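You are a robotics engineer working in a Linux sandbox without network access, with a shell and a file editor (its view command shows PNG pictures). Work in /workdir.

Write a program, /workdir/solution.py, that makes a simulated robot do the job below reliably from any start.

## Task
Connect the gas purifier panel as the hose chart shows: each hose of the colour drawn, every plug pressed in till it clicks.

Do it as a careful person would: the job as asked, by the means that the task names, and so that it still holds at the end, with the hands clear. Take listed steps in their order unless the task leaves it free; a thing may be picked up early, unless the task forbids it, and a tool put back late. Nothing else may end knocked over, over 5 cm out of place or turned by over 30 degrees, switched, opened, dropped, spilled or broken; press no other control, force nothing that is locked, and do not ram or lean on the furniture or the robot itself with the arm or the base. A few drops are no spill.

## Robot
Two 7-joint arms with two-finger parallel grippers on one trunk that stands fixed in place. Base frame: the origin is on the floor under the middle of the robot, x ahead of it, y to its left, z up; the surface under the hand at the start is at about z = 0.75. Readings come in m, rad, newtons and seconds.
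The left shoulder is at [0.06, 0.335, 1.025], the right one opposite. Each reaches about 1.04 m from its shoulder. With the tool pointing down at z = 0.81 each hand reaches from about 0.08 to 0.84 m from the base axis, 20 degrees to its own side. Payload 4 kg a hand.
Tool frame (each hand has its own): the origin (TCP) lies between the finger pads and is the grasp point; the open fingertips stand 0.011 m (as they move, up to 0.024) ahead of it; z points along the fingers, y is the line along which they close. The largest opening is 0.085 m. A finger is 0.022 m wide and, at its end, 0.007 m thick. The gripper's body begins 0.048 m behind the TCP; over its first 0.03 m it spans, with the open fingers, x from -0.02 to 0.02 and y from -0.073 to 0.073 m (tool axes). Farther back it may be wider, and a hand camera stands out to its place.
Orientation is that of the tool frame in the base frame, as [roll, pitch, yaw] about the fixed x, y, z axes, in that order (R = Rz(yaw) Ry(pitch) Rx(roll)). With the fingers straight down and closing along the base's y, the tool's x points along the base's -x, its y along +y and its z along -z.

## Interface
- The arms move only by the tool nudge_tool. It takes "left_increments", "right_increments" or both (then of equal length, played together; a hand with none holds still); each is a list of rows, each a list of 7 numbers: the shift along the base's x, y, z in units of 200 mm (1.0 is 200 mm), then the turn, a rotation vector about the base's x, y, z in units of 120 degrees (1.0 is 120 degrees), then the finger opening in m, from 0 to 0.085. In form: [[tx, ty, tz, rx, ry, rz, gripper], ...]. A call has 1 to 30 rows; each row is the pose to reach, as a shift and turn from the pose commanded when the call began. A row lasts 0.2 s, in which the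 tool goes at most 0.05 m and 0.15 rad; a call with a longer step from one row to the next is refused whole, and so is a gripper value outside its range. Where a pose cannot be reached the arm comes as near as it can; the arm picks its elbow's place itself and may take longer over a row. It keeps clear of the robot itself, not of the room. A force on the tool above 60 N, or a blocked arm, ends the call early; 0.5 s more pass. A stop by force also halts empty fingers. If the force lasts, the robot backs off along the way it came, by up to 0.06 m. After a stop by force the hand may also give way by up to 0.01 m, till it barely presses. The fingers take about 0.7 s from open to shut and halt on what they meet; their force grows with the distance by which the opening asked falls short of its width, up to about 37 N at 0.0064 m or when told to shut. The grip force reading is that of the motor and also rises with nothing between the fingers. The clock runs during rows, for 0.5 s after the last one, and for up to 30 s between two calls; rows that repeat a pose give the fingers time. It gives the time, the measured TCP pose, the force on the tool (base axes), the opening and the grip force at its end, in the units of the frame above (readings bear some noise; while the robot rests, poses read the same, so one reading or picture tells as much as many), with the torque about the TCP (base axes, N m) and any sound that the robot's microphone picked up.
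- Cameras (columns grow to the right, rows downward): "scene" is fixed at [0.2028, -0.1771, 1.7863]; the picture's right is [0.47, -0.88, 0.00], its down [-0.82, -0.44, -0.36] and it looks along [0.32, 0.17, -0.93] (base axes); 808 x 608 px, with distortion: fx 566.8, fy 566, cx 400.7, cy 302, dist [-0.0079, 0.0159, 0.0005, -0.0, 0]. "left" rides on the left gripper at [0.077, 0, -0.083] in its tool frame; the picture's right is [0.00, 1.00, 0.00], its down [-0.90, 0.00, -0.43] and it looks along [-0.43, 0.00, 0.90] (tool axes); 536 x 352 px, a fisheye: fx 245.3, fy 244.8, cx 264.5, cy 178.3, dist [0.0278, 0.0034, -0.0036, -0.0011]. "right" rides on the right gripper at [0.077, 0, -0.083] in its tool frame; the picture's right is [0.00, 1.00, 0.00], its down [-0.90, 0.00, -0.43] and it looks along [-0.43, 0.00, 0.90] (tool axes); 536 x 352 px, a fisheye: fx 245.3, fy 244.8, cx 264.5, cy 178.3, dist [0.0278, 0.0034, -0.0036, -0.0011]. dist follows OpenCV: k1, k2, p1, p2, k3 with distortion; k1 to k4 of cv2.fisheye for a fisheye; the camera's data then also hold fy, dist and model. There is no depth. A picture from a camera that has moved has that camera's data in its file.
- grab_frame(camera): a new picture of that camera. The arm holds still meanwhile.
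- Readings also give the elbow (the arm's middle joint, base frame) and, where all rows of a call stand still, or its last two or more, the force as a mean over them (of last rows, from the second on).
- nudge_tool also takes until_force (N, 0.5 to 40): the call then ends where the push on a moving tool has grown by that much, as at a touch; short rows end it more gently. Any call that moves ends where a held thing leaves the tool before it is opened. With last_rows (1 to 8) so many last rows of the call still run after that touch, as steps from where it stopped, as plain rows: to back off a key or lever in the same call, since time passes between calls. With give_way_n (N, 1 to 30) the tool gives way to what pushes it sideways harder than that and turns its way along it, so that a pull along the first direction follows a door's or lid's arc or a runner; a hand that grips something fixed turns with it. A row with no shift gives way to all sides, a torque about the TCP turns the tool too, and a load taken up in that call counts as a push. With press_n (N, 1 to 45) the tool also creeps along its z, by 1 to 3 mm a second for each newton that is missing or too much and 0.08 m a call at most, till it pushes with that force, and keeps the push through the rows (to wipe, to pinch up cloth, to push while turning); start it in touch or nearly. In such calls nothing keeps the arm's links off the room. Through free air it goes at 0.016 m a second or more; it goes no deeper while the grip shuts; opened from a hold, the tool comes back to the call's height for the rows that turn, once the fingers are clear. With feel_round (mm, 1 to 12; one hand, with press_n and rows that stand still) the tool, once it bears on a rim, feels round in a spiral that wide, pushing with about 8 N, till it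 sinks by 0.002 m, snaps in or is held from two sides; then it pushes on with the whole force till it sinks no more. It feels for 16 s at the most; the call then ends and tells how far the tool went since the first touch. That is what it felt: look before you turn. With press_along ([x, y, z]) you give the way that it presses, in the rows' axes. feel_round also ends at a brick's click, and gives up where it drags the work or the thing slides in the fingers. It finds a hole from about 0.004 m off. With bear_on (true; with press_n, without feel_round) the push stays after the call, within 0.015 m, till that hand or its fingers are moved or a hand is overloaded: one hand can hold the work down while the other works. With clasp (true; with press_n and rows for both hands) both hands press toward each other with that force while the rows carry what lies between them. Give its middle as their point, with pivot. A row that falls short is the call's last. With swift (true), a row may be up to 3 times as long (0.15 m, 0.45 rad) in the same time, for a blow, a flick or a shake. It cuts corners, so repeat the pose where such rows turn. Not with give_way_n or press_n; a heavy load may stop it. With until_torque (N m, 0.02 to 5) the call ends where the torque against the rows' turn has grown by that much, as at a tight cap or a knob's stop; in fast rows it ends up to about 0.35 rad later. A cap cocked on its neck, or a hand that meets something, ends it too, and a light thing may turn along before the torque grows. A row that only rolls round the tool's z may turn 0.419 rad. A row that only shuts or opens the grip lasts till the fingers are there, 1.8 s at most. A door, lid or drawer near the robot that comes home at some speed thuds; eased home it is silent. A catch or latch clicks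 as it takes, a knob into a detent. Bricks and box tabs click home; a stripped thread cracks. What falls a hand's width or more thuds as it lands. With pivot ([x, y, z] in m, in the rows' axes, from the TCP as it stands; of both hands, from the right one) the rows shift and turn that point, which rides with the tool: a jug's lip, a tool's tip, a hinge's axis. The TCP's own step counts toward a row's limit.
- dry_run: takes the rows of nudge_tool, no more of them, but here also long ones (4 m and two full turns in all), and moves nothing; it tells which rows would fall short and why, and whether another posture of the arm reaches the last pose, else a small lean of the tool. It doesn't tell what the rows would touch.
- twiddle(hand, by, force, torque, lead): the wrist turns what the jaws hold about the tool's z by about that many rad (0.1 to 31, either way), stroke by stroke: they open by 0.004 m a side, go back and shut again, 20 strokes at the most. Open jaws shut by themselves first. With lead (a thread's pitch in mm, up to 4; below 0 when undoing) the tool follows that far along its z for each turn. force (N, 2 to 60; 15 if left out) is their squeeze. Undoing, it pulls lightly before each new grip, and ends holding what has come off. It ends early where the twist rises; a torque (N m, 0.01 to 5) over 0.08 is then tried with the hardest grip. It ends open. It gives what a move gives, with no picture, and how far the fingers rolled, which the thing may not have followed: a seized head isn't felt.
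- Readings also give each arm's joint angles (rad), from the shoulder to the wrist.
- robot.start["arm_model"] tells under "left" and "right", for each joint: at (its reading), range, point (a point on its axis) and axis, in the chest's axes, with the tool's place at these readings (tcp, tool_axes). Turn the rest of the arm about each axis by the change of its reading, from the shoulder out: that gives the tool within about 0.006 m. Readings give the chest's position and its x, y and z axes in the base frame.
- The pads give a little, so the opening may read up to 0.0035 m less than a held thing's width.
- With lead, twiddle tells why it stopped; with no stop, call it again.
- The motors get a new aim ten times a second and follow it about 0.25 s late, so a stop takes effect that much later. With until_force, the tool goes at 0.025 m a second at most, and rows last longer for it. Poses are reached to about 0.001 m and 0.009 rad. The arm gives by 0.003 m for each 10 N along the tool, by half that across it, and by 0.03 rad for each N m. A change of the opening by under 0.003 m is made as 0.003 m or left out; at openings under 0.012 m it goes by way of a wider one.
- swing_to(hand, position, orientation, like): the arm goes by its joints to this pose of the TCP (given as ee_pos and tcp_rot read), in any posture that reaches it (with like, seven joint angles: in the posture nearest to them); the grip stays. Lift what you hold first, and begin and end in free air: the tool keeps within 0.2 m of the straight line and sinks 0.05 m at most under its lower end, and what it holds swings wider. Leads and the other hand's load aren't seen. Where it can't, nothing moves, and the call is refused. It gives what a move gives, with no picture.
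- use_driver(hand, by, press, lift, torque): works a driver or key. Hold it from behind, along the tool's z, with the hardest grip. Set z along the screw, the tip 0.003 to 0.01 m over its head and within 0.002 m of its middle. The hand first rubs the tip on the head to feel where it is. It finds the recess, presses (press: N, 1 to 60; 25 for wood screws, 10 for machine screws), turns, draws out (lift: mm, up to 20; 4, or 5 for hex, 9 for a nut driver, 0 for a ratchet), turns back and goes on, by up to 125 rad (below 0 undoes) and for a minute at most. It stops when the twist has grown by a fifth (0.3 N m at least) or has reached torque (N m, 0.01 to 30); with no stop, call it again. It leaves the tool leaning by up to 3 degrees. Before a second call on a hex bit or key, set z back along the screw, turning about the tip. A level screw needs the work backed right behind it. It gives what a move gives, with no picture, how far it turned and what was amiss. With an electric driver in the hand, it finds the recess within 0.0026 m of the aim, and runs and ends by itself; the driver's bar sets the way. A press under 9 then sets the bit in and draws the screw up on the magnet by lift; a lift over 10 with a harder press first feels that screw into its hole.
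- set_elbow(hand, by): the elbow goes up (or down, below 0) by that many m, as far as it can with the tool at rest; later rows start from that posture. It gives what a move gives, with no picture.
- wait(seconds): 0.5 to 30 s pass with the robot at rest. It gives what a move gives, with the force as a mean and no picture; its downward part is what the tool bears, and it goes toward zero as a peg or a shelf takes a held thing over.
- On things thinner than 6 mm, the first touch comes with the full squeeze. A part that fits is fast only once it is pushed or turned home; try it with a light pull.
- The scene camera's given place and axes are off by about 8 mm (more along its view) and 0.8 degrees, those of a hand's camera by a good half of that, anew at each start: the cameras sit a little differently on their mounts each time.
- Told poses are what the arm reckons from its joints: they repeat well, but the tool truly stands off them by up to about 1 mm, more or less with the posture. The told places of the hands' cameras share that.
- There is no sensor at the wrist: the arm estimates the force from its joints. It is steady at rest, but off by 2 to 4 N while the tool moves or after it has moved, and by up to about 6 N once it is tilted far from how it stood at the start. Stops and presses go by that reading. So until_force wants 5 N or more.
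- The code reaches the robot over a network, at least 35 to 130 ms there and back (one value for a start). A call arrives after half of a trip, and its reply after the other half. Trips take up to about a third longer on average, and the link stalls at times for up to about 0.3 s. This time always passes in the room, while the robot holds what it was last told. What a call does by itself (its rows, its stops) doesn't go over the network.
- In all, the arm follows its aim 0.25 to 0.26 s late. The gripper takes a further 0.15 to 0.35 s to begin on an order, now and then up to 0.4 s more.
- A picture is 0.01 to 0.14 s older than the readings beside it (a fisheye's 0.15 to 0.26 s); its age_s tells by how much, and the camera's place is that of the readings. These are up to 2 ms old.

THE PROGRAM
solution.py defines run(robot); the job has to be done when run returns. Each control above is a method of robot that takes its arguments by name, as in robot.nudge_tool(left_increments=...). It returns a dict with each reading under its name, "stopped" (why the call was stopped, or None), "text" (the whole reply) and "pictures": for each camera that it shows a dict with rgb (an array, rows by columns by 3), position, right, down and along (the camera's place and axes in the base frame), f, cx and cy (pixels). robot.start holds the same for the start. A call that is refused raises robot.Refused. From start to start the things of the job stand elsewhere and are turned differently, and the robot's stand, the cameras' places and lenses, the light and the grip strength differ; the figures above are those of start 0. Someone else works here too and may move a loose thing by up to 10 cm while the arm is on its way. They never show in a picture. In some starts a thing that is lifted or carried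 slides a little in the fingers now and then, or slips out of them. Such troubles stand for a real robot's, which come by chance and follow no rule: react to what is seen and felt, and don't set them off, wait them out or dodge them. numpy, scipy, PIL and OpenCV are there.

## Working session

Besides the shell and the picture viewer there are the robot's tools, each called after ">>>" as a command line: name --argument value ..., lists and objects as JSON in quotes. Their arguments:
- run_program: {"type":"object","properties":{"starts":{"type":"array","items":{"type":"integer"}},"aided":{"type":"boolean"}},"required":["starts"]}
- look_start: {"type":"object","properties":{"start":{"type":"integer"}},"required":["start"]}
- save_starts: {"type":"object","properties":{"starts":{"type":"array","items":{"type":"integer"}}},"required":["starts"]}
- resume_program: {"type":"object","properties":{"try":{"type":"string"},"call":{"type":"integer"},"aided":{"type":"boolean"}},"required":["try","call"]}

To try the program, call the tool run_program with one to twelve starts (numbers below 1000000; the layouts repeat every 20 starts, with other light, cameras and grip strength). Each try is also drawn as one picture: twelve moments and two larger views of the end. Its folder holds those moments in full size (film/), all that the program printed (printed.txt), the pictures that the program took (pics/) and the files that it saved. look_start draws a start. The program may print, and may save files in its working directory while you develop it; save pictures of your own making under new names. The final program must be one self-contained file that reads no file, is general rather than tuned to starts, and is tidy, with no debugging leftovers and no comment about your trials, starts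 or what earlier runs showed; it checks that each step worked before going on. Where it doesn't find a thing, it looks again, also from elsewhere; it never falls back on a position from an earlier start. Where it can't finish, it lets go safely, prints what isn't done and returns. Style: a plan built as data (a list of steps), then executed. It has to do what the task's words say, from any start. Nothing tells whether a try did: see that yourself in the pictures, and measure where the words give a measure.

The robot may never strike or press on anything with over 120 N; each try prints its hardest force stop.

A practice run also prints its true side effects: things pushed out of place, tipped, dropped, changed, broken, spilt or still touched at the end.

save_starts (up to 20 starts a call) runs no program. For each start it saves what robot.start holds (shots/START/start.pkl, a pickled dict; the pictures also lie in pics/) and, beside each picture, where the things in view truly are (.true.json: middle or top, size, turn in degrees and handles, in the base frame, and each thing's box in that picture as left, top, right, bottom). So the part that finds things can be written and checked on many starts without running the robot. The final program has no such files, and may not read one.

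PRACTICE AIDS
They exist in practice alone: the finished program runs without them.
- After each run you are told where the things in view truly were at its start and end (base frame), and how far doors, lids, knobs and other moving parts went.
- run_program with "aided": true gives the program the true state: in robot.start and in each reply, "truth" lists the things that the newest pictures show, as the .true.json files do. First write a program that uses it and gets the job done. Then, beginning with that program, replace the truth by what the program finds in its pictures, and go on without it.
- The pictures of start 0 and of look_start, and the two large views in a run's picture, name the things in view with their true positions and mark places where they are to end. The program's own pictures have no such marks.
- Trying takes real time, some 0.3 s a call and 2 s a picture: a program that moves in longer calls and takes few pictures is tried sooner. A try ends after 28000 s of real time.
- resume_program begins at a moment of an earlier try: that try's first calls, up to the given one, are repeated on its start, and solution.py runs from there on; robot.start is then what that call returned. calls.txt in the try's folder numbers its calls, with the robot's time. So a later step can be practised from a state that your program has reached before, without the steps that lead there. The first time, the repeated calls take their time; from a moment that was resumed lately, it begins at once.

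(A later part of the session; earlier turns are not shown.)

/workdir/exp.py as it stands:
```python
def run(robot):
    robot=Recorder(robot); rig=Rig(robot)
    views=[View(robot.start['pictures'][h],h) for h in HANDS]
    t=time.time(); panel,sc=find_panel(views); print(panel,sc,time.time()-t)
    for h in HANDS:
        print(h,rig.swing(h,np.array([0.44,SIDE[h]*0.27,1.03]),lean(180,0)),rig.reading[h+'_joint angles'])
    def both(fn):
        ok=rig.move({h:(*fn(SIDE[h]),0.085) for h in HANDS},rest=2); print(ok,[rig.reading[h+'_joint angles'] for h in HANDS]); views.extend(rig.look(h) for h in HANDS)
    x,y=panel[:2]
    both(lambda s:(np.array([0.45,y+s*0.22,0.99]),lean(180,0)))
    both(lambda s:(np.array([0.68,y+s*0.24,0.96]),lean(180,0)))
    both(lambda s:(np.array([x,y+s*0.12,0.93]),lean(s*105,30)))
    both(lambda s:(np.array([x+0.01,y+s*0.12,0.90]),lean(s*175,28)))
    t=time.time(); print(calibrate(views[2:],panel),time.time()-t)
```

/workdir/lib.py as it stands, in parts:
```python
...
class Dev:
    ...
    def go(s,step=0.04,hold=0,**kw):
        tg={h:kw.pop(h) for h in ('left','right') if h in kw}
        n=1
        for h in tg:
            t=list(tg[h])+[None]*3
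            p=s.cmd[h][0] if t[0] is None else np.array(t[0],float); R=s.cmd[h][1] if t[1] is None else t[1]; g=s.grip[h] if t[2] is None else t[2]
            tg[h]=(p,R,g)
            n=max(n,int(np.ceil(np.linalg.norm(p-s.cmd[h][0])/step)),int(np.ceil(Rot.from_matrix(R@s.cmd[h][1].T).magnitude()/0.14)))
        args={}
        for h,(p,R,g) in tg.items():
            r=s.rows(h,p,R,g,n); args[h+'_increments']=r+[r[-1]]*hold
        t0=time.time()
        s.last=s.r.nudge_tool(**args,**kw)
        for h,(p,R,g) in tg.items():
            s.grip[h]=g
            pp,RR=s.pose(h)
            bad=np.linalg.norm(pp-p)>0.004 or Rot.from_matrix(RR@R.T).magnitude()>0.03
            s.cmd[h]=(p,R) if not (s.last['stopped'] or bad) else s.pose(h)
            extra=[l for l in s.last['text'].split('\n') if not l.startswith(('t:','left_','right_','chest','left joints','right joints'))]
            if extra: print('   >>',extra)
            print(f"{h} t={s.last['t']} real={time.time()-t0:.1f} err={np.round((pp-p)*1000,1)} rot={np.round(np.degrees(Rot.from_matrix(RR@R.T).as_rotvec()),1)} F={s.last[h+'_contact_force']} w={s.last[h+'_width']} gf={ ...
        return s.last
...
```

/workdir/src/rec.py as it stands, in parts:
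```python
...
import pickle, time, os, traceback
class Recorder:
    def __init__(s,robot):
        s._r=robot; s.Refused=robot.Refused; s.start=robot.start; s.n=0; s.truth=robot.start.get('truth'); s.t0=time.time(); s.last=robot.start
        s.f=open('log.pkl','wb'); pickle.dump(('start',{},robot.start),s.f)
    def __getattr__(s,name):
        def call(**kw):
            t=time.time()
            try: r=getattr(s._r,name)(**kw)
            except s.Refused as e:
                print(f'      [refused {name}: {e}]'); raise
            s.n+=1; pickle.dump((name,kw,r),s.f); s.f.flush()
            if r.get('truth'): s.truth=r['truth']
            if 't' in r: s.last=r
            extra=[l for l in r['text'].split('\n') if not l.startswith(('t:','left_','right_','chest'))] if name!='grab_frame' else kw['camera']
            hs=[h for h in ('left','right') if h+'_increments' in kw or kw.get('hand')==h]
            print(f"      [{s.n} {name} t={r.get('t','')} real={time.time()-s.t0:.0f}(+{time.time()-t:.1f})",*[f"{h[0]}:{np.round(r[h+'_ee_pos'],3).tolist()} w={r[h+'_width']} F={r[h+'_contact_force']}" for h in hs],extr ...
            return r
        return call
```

>>> run_program --starts '[8,16,7,1]'

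```text
start 8: the program ran to its end; ended at 34 s after 14 calls; force stops 0; side effects: none; picture: runs/016_start8/film.png
truly, at the start (base frame, m): brown gas hose middle [0.631, 0.252, 0.753]; brown hose plug middle [0.549, 0.274, 0.757], turned -91.0 degrees; brown hose plug middle [0.548, 0.234, 0.757], turned -92.0 degrees; brown gas hose middle [0.486, -0.142, 0.753]; brown hose plug middle [0.402, -0.157, 0.757], turned -67.0 degrees; brown hose plug middle [0.418, -0.194, 0.757], turned -67.0 degrees; brown gas hose middle [0.829, -0.291, 0.753]; brown hose plug middle [0.744, -0.282, 0.757], turned -82.0 degrees; brown hose plug middle [0.75, -0.322, 0.757], turned -83.0 degrees; red gas hose middle [0.535, 0.305, 0.753]; red hose plug middle [0.453, 0.326, 0.757], turned -94.0 degrees; red hose plug middle [0.451, 0.286, 0.757], turned -94.0 degrees; red gas hose middle [0.848, -0.217, 0.753]; red hose plug middle [0.764, -0.2, 0.757], turned -87.0 degrees; red hose plug middle [0.766, -0.24, 0.757], turned -88.0 degrees; blue gas hose middle [0.787, 0.297, 0.753]
truly, at the end (base frame, m): brown gas hose middle [0.631, 0.252, 0.753]; brown hose plug middle [0.549, 0.274, 0.757], turned -91.0 degrees; brown hose plug middle [0.548, 0.234, 0.757], turned -92.0 degrees; brown gas hose middle [0.486, -0.142, 0.753]; brown hose plug middle [0.402, -0.157, 0.757], turned -67.0 degrees; brown hose plug middle [0.418, -0.194, 0.757], turned -67.0 degrees; brown gas hose middle [0.829, -0.291, 0.753]; brown hose plug middle [0.744, -0.282, 0.757], turned -82.0 degrees; brown hose plug middle [0.75, -0.322, 0.757], turned -83.0 degrees; red gas hose middle [0.535, 0.305, 0.753]; red hose plug middle [0.453, 0.326, 0.757], turned -94.0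 degrees; red hose plug middle [0.451, 0.286, 0.757], turned -94.0 degrees; red gas hose middle [0.848, -0.217, 0.753]; red hose plug middle [0.764, -0.2, 0.757], turned -87.0 degrees; red hose plug middle [0.766, -0.24, 0.757], turned -88.0 degrees; blue gas hose middle [0.787, 0.297, 0.753]
, -0.3, -0.1]  ]
left True [-0.742, 0.724, -1.623, 1.655, -2.419, -1.541, -0.922]
      [2 swing_to t=23.4 real=29(+16.8) r:[0.44, -0.27, 1.03] w=0.0852 F=[-0.8, 0.8, -0.2]  ]
right True [-0.742, 0.721, -1.62, 1.655, -2.421, -1.538, -0.918]
      [3 nudge_tool t=25.0 real=32(+3.3) l:[0.45, 0.25, 0.99] w=0.0852 F=[1.2, -0.9, -1.1] r:[0.45, -0.19, 0.99] w=0.0852 F=[-1.2, -1.4, -0.1] ["left joints allow a turn about the tool's z of: [4.363, -2.618]", "right joints allow a turn about the tool's z of: [2.443, -4.538]"] ]
True [[-0.653, 0.766, -1.538, 1.705, -2.368, -1.45, -0.984], [-0.469, 0.759, -1.477, 1.656, -2.379, -1.443, -1.089]]
      [4 grab_frame t= real=34(+1.9) left ]
      [5 grab_frame t= real=36(+1.3) right ]
      [6 nudge_tool t=27.5 real=38(+2.9) l:[0.68, 0.27, 0.96] w=0.0852 F=[0.7, -1.5, 0.4] r:[0.68, -0.21, 0.96] w=0.0852 F=[-1.9, -0.4, 0.2] ["left joints allow a turn about the tool's z of: [3.665, -2.618]", "right joints allow a turn about the tool's z of: [2.618, -3.665]"] ]
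True [[-0.258, 1.086, -1.274, 0.843, -2.124, -1.688, -0.539], [-0.136, 1.084, -1.229, 0.791, -2.147, -1.688, -0.602]]
      [7 grab_frame t= real=40(+1.3) left ]
      [8 grab_frame t= real=41(+1.3) right ]
      [9 nudge_tool t=30.9 real=45(+4.1) l:[0.606, 0.15, 0.931] w=0.0852 F=[0.4, 1.0, -0.6] r:[0.606, -0.09, 0.93] w=0.0852 F=[0.7, -0.3, 2.9] ["left joints allow a turn about the tool's z of: [2.793, -4.014]", "right joints allow a turn about the tool's z of: [4.014, -2.793]"] ]
True [[-0.571, 1.279, -1.686, 1.506, -2.035, -1.204, 0.363], [-0.445, 1.244, -1.628, 1.478, -2.026, -1.15, 0.274]]
      [10 grab_frame t= real=48(+2.6) left ]
      [11 grab_frame t= real=49(+1.2) right ]
      [12 nudge_tool t=33.9 real=54(+4.6) l:[0.616, 0.15, 0.9] w=0.0852 F=[-0.5, 1.8, -0.5] r:[0.616, -0.09, 0.9] w=0.0852 F=[-0.1, -1.3, 3.0] ["left joints allow a turn about the tool's z of: [4.363, -2.618]", "right joints allow a turn about the tool's z of: [2.443, -4.363]"] ]
True [[-0.157, 0.705, -0.855, 1.77, -1.93, -0.723, -1.265], [-0.007, 0.749, -0.843, 1.682, -1.923, -0.803, -1.335]]
      [13 grab_frame t= real=55(+1.2) left ]
      [14 grab_frame t= real=56(+1.5) right ]
(array([0.60465807, 0.02567771, 0.78910047, 0.00337627]), {'left': array([-0.00056675, -0.00557984, -0.00327917, -0.00664188, -0.00623321,
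        0.00012141]), 'right': array([ 0.00400893,  0.00026689,  0.00272823, -0.00645437,  0.00747547,
       -0.00471806])}, {'left': 34, 'right': 30}) 0.2912285327911377

start 16: the program ran to its end; ended at 37 s after 14 calls; force stops 0; side effects: none; picture: runs/016_start16/film.png
truly, at the start (base frame, m): brown gas hose middle [0.516, 0.205, 0.753]; brown hose plug middle [0.435, 0.231, 0.757], turned -94.0 degrees; brown hose plug middle [0.432, 0.191, 0.757], turned -94.0 degrees; brown gas hose middle [0.456, -0.292, 0.755]; brown hose plug middle [0.378, -0.261, 0.757], turned -64.0 degrees; brown hose plug middle [0.396, -0.297, 0.757], turned -64.0 degrees; brown gas hose middle [0.802, -0.349, 0.753]; brown hose plug middle [0.719, -0.329, 0.757], turned -90.0 degrees; brown hose plug middle [0.719, -0.369, 0.757], turned -91.0 degrees; red gas hose middle [0.662, 0.289, 0.753]; red hose plug middle [0.589, 0.311, 0.757], turned -91.0 degrees; red hose plug middle [0.589, 0.271, 0.757], turned -91.0 degrees; red gas hose middle [0.753, -0.19, 0.753]; red hose plug middle [0.696, -0.139, 0.757], turned -77.0 degrees; red hose plug middle [0.705, -0.178, 0.757], turned -77.0 degrees; blue gas hose middle [0.781, 0.256, 0.753]
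truly, at the end (base frame, m): brown gas hose middle [0.516, 0.205, 0.753]; brown hose plug middle [0.435, 0.231, 0.757], turned -94.0 degrees; brown hose plug middle [0.432, 0.191, 0.757], turned -94.0 degrees; brown gas hose middle [0.456, -0.292, 0.755]; brown hose plug middle [0.378, -0.261, 0.757], turned -64.0 degrees; brown hose plug middle [0.396, -0.297, 0.757], turned -64.0 degrees; brown gas hose middle [0.802, -0.349, 0.753]; brown hose plug middle [0.719, -0.329, 0.757], turned -90.0 degrees; brown hose plug middle [0.719, -0.369, 0.757], turned -91.0 degrees; red gas hose middle [0.662, 0.289, 0.753]; red hose plug middle [0.589, 0.311, 0.757], turned -91.0 degrees; red hose plug middle [0.589, 0.271, 0.757], turned -91.0 degrees; red gas hose middle [0.753, -0.19, 0.753]; red hose plug middle [0.696, -0.139, 0.757], turned -77.0 degrees; red hose plug middle [0.705, -0.178, 0.757], turned -77.0 degrees; blue gas hose middle [0.781, 0.256, 0.753]
 -0.1]  ]
left True [-0.742, 0.728, -1.63, 1.66, -2.41, -1.543, -0.93]
      [2 swing_to t=27.1 real=36(+23.0) r:[0.44, -0.27, 1.03] w=0.0853 F=[0.8, -2.1, 0.7]  ]
right True [-0.745, 0.71, -1.611, 1.658, -2.429, -1.527, -0.909]
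      [3 nudge_tool t=28.7 real=39(+2.9) l:[0.45, 0.196, 0.99] w=0.0853 F=[0.2, 0.9, -0.4] r:[0.45, -0.244, 0.99] w=0.0853 F=[0.4, -1.0, -0.4] ["left joints allow a turn about the tool's z of: [4.538, -2.443]", "right joints allow a turn about the tool's z of: [2.618, -4.363]"] ]
True [[-0.483, 0.764, -1.489, 1.658, -2.372, -1.454, -1.087], [-0.635, 0.759, -1.527, 1.702, -2.374, -1.445, -0.993]]
      [4 grab_frame t= real=40(+1.3) left ]
      [5 grab_frame t= real=41(+1.2) right ]
      [6 nudge_tool t=30.9 real=45(+3.5) l:[0.68, 0.216, 0.96] w=0.0853 F=[-0.6, 0.9, -0.5] r:[0.679, -0.264, 0.96] w=0.0853 F=[-0.6, -0.3, -0.1] ["left joints allow a turn about the tool's z of: [3.665, -2.618]", "right joints allow a turn about the tool's z of: [2.618, -3.665]"] ]
True [[-0.143, 1.084, -1.229, 0.791, -2.145, -1.691, -0.595], [-0.248, 1.082, -1.267, 0.843, -2.128, -1.684, -0.55]]
      [7 grab_frame t= real=46(+1.2) left ]
      [8 grab_frame t= real=47(+1.2) right ]
      [9 nudge_tool t=34.0 real=51(+4.4) l:[0.502, 0.096, 0.93] w=0.0853 F=[-0.1, 0.8, 0.8] r:[0.502, -0.144, 0.93] w=0.0853 F=[-0.3, -0.6, 0.4] ["left joints allow a turn about the tool's z of: [3.142, -3.84]", "right joints allow a turn about the tool's z of: [4.014, -3.142]"] ]
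True [[-0.567, 1.189, -1.698, 1.841, -1.979, -1.061, 0.01], [-0.684, 1.223, -1.747, 1.868, -1.998, -1.108, 0.093]]
      [10 grab_frame t= real=54(+2.4) left ]
      [11 grab_frame t= real=55(+1.4) right ]
      [12 nudge_tool t=37.2 real=59(+3.6) l:[0.512, 0.096, 0.9] w=0.0853 F=[0.9, 0.6, 1.4] r:[0.512, -0.144, 0.9] w=0.0853 F=[-1.4, -1.8, -0.8] ["left joints allow a turn about the tool's z of: [4.712, -2.443]", "right joints allow a turn about the tool's z of: [2.443, -4.712]"] ]
True [[0.068, 0.553, -0.782, 1.984, -1.909, -0.693, -1.588], [-0.103, 0.52, -0.838, 2.066, -1.869, -0.627, -1.543]]
      [13 grab_frame t= real=60(+1.2) left ]
      [14 grab_frame t= real=61(+1.2) right ]
(array([ 0.50919651, -0.02520002,  0.78849489,  0.07865382]), {'left': array([-0.00049255,  0.00475397, -0.0010116 , -0.00163056,  0.00559956,
       -0.01238809]), 'right': array([ 0.00675512, -0.00740143, -0.0096941 , -0.00592588, -0.007655  ,
       -0.0022647 ])}, {'left': 27, 'right': 35}) 0.31774377822875977

start 7: the program ran to its end; ended at 34 s after 14 calls; force stops 0; side effects: none; picture: runs/016_start7/film.png
truly, at the start (base frame, m): brown gas hose middle [0.656, 0.189, 0.753]; brown hose plug middle [0.58, 0.228, 0.757], turned -104.0 degrees; brown hose plug middle [0.571, 0.19, 0.757], turned -104.0 degrees; brown gas hose middle [0.636, -0.373, 0.753]; brown hose plug middle [0.573, -0.315, 0.757], turned -119.0 degrees; brown hose plug middle [0.553, -0.35, 0.757], turned -119.0 degrees; brown gas hose middle [0.807, -0.386, 0.753]; brown hose plug middle [0.75, -0.322, 0.757], turned -125.0 degrees; brown hose plug middle [0.727, -0.355, 0.757], turned -125.0 degrees; red gas hose middle [0.532, 0.287, 0.753]; red hose plug middle [0.448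, 0.299, 0.757], turned -85.0 degrees; red hose plug middle [0.451, 0.259, 0.757], turned -85.0 degrees; red gas hose middle [0.729, -0.186, 0.753]; red hose plug middle [0.673, -0.127, 0.757], turned -90.0 degrees; red hose plug middle [0.673, -0.167, 0.757], turned -90.0 degrees; blue gas hose middle [0.789, 0.25, 0.753]
truly, at the end (base frame, m): brown gas hose middle [0.656, 0.189, 0.753]; brown hose plug middle [0.58, 0.228, 0.757], turned -104.0 degrees; brown hose plug middle [0.571, 0.19, 0.757], turned -104.0 degrees; brown gas hose middle [0.636, -0.373, 0.753]; brown hose plug middle [0.573, -0.315, 0.757], turned -119.0 degrees; brown hose plug middle [0.553, -0.35, 0.757], turned -119.0 degrees; brown gas hose middle [0.807, -0.386, 0.753]; brown hose plug middle [0.75, -0.322, 0.757], turned -125.0 degrees; brown hose plug middle [0.727, -0.355, 0.757], turned -125.0 degrees; red gas hose middle [0.532, 0.287, 0.753]; red hose plug middle [0.448, 0.299, 0.757], turned -85.0 degrees; red hose plug middle [0.451, 0.259, 0.757], turned -85.0 degrees; red gas hose middle [0.729, -0.186, 0.753]; red hose plug middle [0.673, -0.127, 0.757], turned -90.0 degrees; red hose plug middle [0.673, -0.167, 0.757], turned -90.0 degrees; blue gas hose middle [0.789, 0.25, 0.753]
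.6, -0.1, -0.9]  ]
left True [-0.745, 0.719, -1.623, 1.658, -2.421, -1.534, -0.922]
      [2 swing_to t=24.1 real=32(+15.8) r:[0.44, -0.27, 1.03] w=0.0853 F=[1.0, -0.2, 1.3]  ]
right True [-0.74, 0.724, -1.62, 1.655, -2.419, -1.541, -0.923]
      [3 nudge_tool t=25.7 real=35(+2.7) l:[0.45, 0.196, 0.99] w=0.0853 F=[-1.3, 1.4, -0.2] r:[0.45, -0.244, 0.99] w=0.0853 F=[0.1, -1.1, 1.7] ["left joints allow a turn about the tool's z of: [4.538, -2.443]", "right joints allow a turn about the tool's z of: [2.618, -4.363]"] ]
True [[-0.489, 0.756, -1.48, 1.662, -2.379, -1.442, -1.079], [-0.634, 0.763, -1.527, 1.7, -2.374, -1.449, -0.995]]
      [4 grab_frame t= real=37(+1.6) left ]
      [5 grab_frame t= real=38(+1.3) right ]
      [6 nudge_tool t=28.0 real=41(+2.8) l:[0.68, 0.216, 0.96] w=0.0853 F=[0.1, 1.9, -1.2] r:[0.68, -0.264, 0.96] w=0.0853 F=[0.3, 1.4, 0.7] ["left joints allow a turn about the tool's z of: [3.665, -2.618]", "right joints allow a turn about the tool's z of: [2.618, -3.665]"] ]
True [[-0.147, 1.084, -1.234, 0.796, -2.143, -1.688, -0.6], [-0.243, 1.08, -1.257, 0.836, -2.136, -1.686, -0.546]]
      [7 grab_frame t= real=42(+1.1) left ]
      [8 grab_frame t= real=43(+1.1) right ]
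      [9 nudge_tool t=31.0 real=47(+3.8) l:[0.507, 0.096, 0.93] w=0.0853 F=[0.7, 0.2, -0.2] r:[0.508, -0.144, 0.93] w=0.0853 F=[-0.4, 0.5, 3.4] ["left joints allow a turn about the tool's z of: [3.142, -3.84]", "right joints allow a turn about the tool's z of: [4.014, -3.142]"] ]
True [[-0.567, 1.189, -1.691, 1.829, -1.981, -1.056, 0.026], [-0.679, 1.227, -1.744, 1.848, -1.998, -1.114, 0.106]]
      [10 grab_frame t= real=50(+3.2) left ]
      [11 grab_frame t= real=51(+1.3) right ]
      [12 nudge_tool t=33.9 real=55(+4.0) l:[0.518, 0.096, 0.9] w=0.0853 F=[0.0, 0.9, -0.2] r:[0.518, -0.144, 0.9] w=0.0853 F=[0.1, 0.2, 0.4] ["left joints allow a turn about the tool's z of: [4.712, -2.443]", "right joints allow a turn about the tool's z of: [2.443, -4.712]"] ]
True [[0.068, 0.557, -0.771, 1.972, -1.911, -0.688, -1.571], [-0.099, 0.531, -0.833, 2.051, -1.868, -0.634, -1.538]]
      [13 grab_frame t= real=57(+1.4) left ]
      [14 grab_frame t= real=58(+1.3) right ]
(array([ 0.51370989, -0.02994286,  0.78722229,  0.02589114]), {'left': array([-0.00242547, -0.00224465, -0.00256259, -0.01600132, -0.0029124 ,
       -0.00139704]), 'right': array([ 0.00098407, -0.00362648,  0.00875131,  0.00676547,  0.0017279 ,
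       -0.00548585])}, {'left': 27, 'right': 24}) 0.2952866554260254

start 1: the program ran to its end; ended at 34 s after 14 calls; force stops 0; side effects: none; picture: runs/016_start1/film.png
truly, at the start (base frame, m): brown gas hose middle [0.453, 0.1, 0.753]; brown hose plug middle [0.384, 0.151, 0.757], turned -113.0 degrees; brown hose plug middle [0.368, 0.114, 0.757], turned -113.0 degrees; brown gas hose middle [0.64, -0.283, 0.753]; brown hose plug middle [0.588, -0.277, 0.757], turned -88.0 degrees; brown hose plug middle [0.589, -0.316, 0.757], turned -88.0 degrees; brown gas hose middle [0.815, -0.264, 0.753]; brown hose plug middle [0.73, -0.274, 0.757], turned -71.0 degrees; brown hose plug middle [0.744, -0.311, 0.757], turned -70.0 degrees; red gas hose middle [0.474, 0.287, 0.753]; red hose plug middle [0.406, 0.339, 0.757], turned -114.0 degrees; red hose plug middle [0.39, 0.303, 0.757], turned -115.0 degrees; red gas hose middle [0.731, -0.237, 0.753]; red hose plug middle [0.647, -0.226, 0.757], turned -84.0 degrees; red hose plug middle [0.651, -0.265, 0.757], turned -84.0 degrees; blue gas hose middle [0.74, 0.292, 0.753]
truly, at the end (base frame, m): brown gas hose middle [0.453, 0.1, 0.753]; brown hose plug middle [0.384, 0.151, 0.757], turned -113.0 degrees; brown hose plug middle [0.368, 0.114, 0.757], turned -113.0 degrees; brown gas hose middle [0.64, -0.283, 0.753]; brown hose plug middle [0.588, -0.277, 0.757], turned -88.0 degrees; brown hose plug middle [0.589, -0.316, 0.757], turned -88.0 degrees; brown gas hose middle [0.815, -0.264, 0.753]; brown hose plug middle [0.73, -0.274, 0.757], turned -71.0 degrees; brown hose plug middle [0.744, -0.311, 0.757], turned -70.0 degrees; red gas hose middle [0.474, 0.287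, 0.753]; red hose plug middle [0.406, 0.339, 0.757], turned -114.0 degrees; red hose plug middle [0.39, 0.303, 0.757], turned -115.0 degrees; red gas hose middle [0.731, -0.237, 0.753]; red hose plug middle [0.647, -0.226, 0.757], turned -84.0 degrees; red hose plug middle [0.651, -0.265, 0.757], turned -84.0 degrees; blue gas hose middle [0.74, 0.292, 0.753]
0.0]  ]
left True [-0.74, 0.728, -1.627, 1.655, -2.414, -1.545, -0.923]
      [2 swing_to t=23.5 real=33(+16.7) r:[0.441, -0.27, 1.03] w=0.0853 F=[-1.4, 1.0, -1.4]  ]
right True [-0.738, 0.719, -1.611, 1.649, -2.426, -1.539, -0.915]
      [3 nudge_tool t=25.1 real=36(+3.2) l:[0.45, 0.258, 0.99] w=0.0853 F=[0.9, 0.0, 1.8] r:[0.45, -0.182, 0.99] w=0.0853 F=[1.0, -0.6, -1.2] ["left joints allow a turn about the tool's z of: [4.363, -2.618]", "right joints allow a turn about the tool's z of: [2.443, -4.538]"] ]
True [[-0.675, 0.775, -1.553, 1.71, -2.36, -1.459, -0.977], [-0.443, 0.761, -1.468, 1.644, -2.381, -1.449, -1.103]]
      [4 grab_frame t= real=37(+1.2) left ]
      [5 grab_frame t= real=38(+1.0) right ]
      [6 nudge_tool t=27.5 real=41(+3.1) l:[0.68, 0.278, 0.96] w=0.0853 F=[1.0, -0.1, 1.4] r:[0.68, -0.202, 0.96] w=0.0853 F=[-0.8, 0.7, 0.2] ["left joints allow a turn about the tool's z of: [3.665, -2.618]", "right joints allow a turn about the tool's z of: [2.618, -3.665]"] ]
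True [[-0.272, 1.084, -1.272, 0.845, -2.124, -1.689, -0.527], [-0.115, 1.084, -1.213, 0.775, -2.155, -1.689, -0.606]]
      [7 grab_frame t= real=42(+1.3) left ]
      [8 grab_frame t= real=44(+1.2) right ]
      [9 nudge_tool t=30.7 real=48(+4.8) l:[0.584, 0.158, 0.93] w=0.0853 F=[-0.2, 0.5, 0.8] r:[0.584, -0.082, 0.93] w=0.0853 F=[0.2, -0.9, -2.1] ["left joints allow a turn about the tool's z of: [2.793, -4.014]", "right joints allow a turn about the tool's z of: [4.014, -2.967]"] ]
True [[-0.62, 1.279, -1.712, 1.593, -2.021, -1.194, 0.314], [-0.457, 1.236, -1.642, 1.557, -2.004, -1.126, 0.199]]
      [10 grab_frame t= real=51(+2.5) left ]
      [11 grab_frame t= real=52(+1.3) right ]
      [12 nudge_tool t=33.7 real=56(+4.1) l:[0.594, 0.158, 0.901] w=0.0853 F=[0.6, 2.6, 0.5] r:[0.594, -0.082, 0.901] w=0.0853 F=[-1.4, 1.2, -1.8] ["left joints allow a turn about the tool's z of: [4.363, -2.618]", "right joints allow a turn about the tool's z of: [2.443, -4.538]"] ]
True [[-0.19, 0.674, -0.887, 1.848, -1.888, -0.714, -1.326], [0.007, 0.728, -0.862, 1.73, -1.911, -0.815, -1.398]]
      [13 grab_frame t= real=58(+1.4) left ]
      [14 grab_frame t= real=59(+1.2) right ]
(array([ 0.5890995 ,  0.0337734 ,  0.79024955, -0.02959322]), {'left': array([-0.00434457,  0.00763655,  0.00303515,  0.00228343, -0.00557911,
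        0.00378905]), 'right': array([ 0.00022529, -0.00311956, -0.00689184,  0.00066699,  0.00145258,
        0.01086317])}, {'left': 28, 'right': 29}) 0.2899339199066162
```

```bash
cd /workdir; ls -la --time-style=full-iso runs/01[6-9]*/log.pkl
```

```text
-rw-r--r-- 1 agent agent 7167060 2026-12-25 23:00:48.519235901 +0000 runs/016_start1/log.pkl
-rw-r--r-- 1 agent agent 7167097 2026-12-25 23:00:56.659236244 +0000 runs/016_start16/log.pkl
-rw-r--r-- 1 agent agent 7167113 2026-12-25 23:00:44.615235736 +0000 runs/016_start7/log.pkl
-rw-r--r-- 1 agent agent 7167130 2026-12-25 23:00:58.803236334 +0000 runs/016_start8/log.pkl
```

```bash
cd /workdir; python3 - <<'E'
s=open('src/rec.py').read()
s=s.replace("class Recorder:","LOG=open('trace.txt','w',buffering=1)\ndef log(*a): print(*a,file=LOG)\nclass Recorder:")
s=s.replace("print(f'      [refused","log(f'      [refused").replace('''print(f"      [{s.n}''','''log(f"      [{s.n}''').replace(",']',flush=True)",",']')")
s=s.replace("('t:','left_','right_','chest')","('t:','left_','right_','chest','left joints','right joints')")
s=s.replace("LOG=open('trace.txt','w',buffering=1)\ndef log(*a): print(*a,file=LOG)","LOG=[]\ndef log(*a):\n    if not LOG: LOG.append(open('trace.txt','w',buffering=1))\n    print(*a,file=LOG[0])")
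open('src/rec.py','w').write(s)
s=open('exp.py').read().replace('print(','log(')
open('exp.py','w').write(s)
E
cat src/a_base.py src/b_view.py src/rec.py exp.py > solution.py
```

```text
(no output)
```

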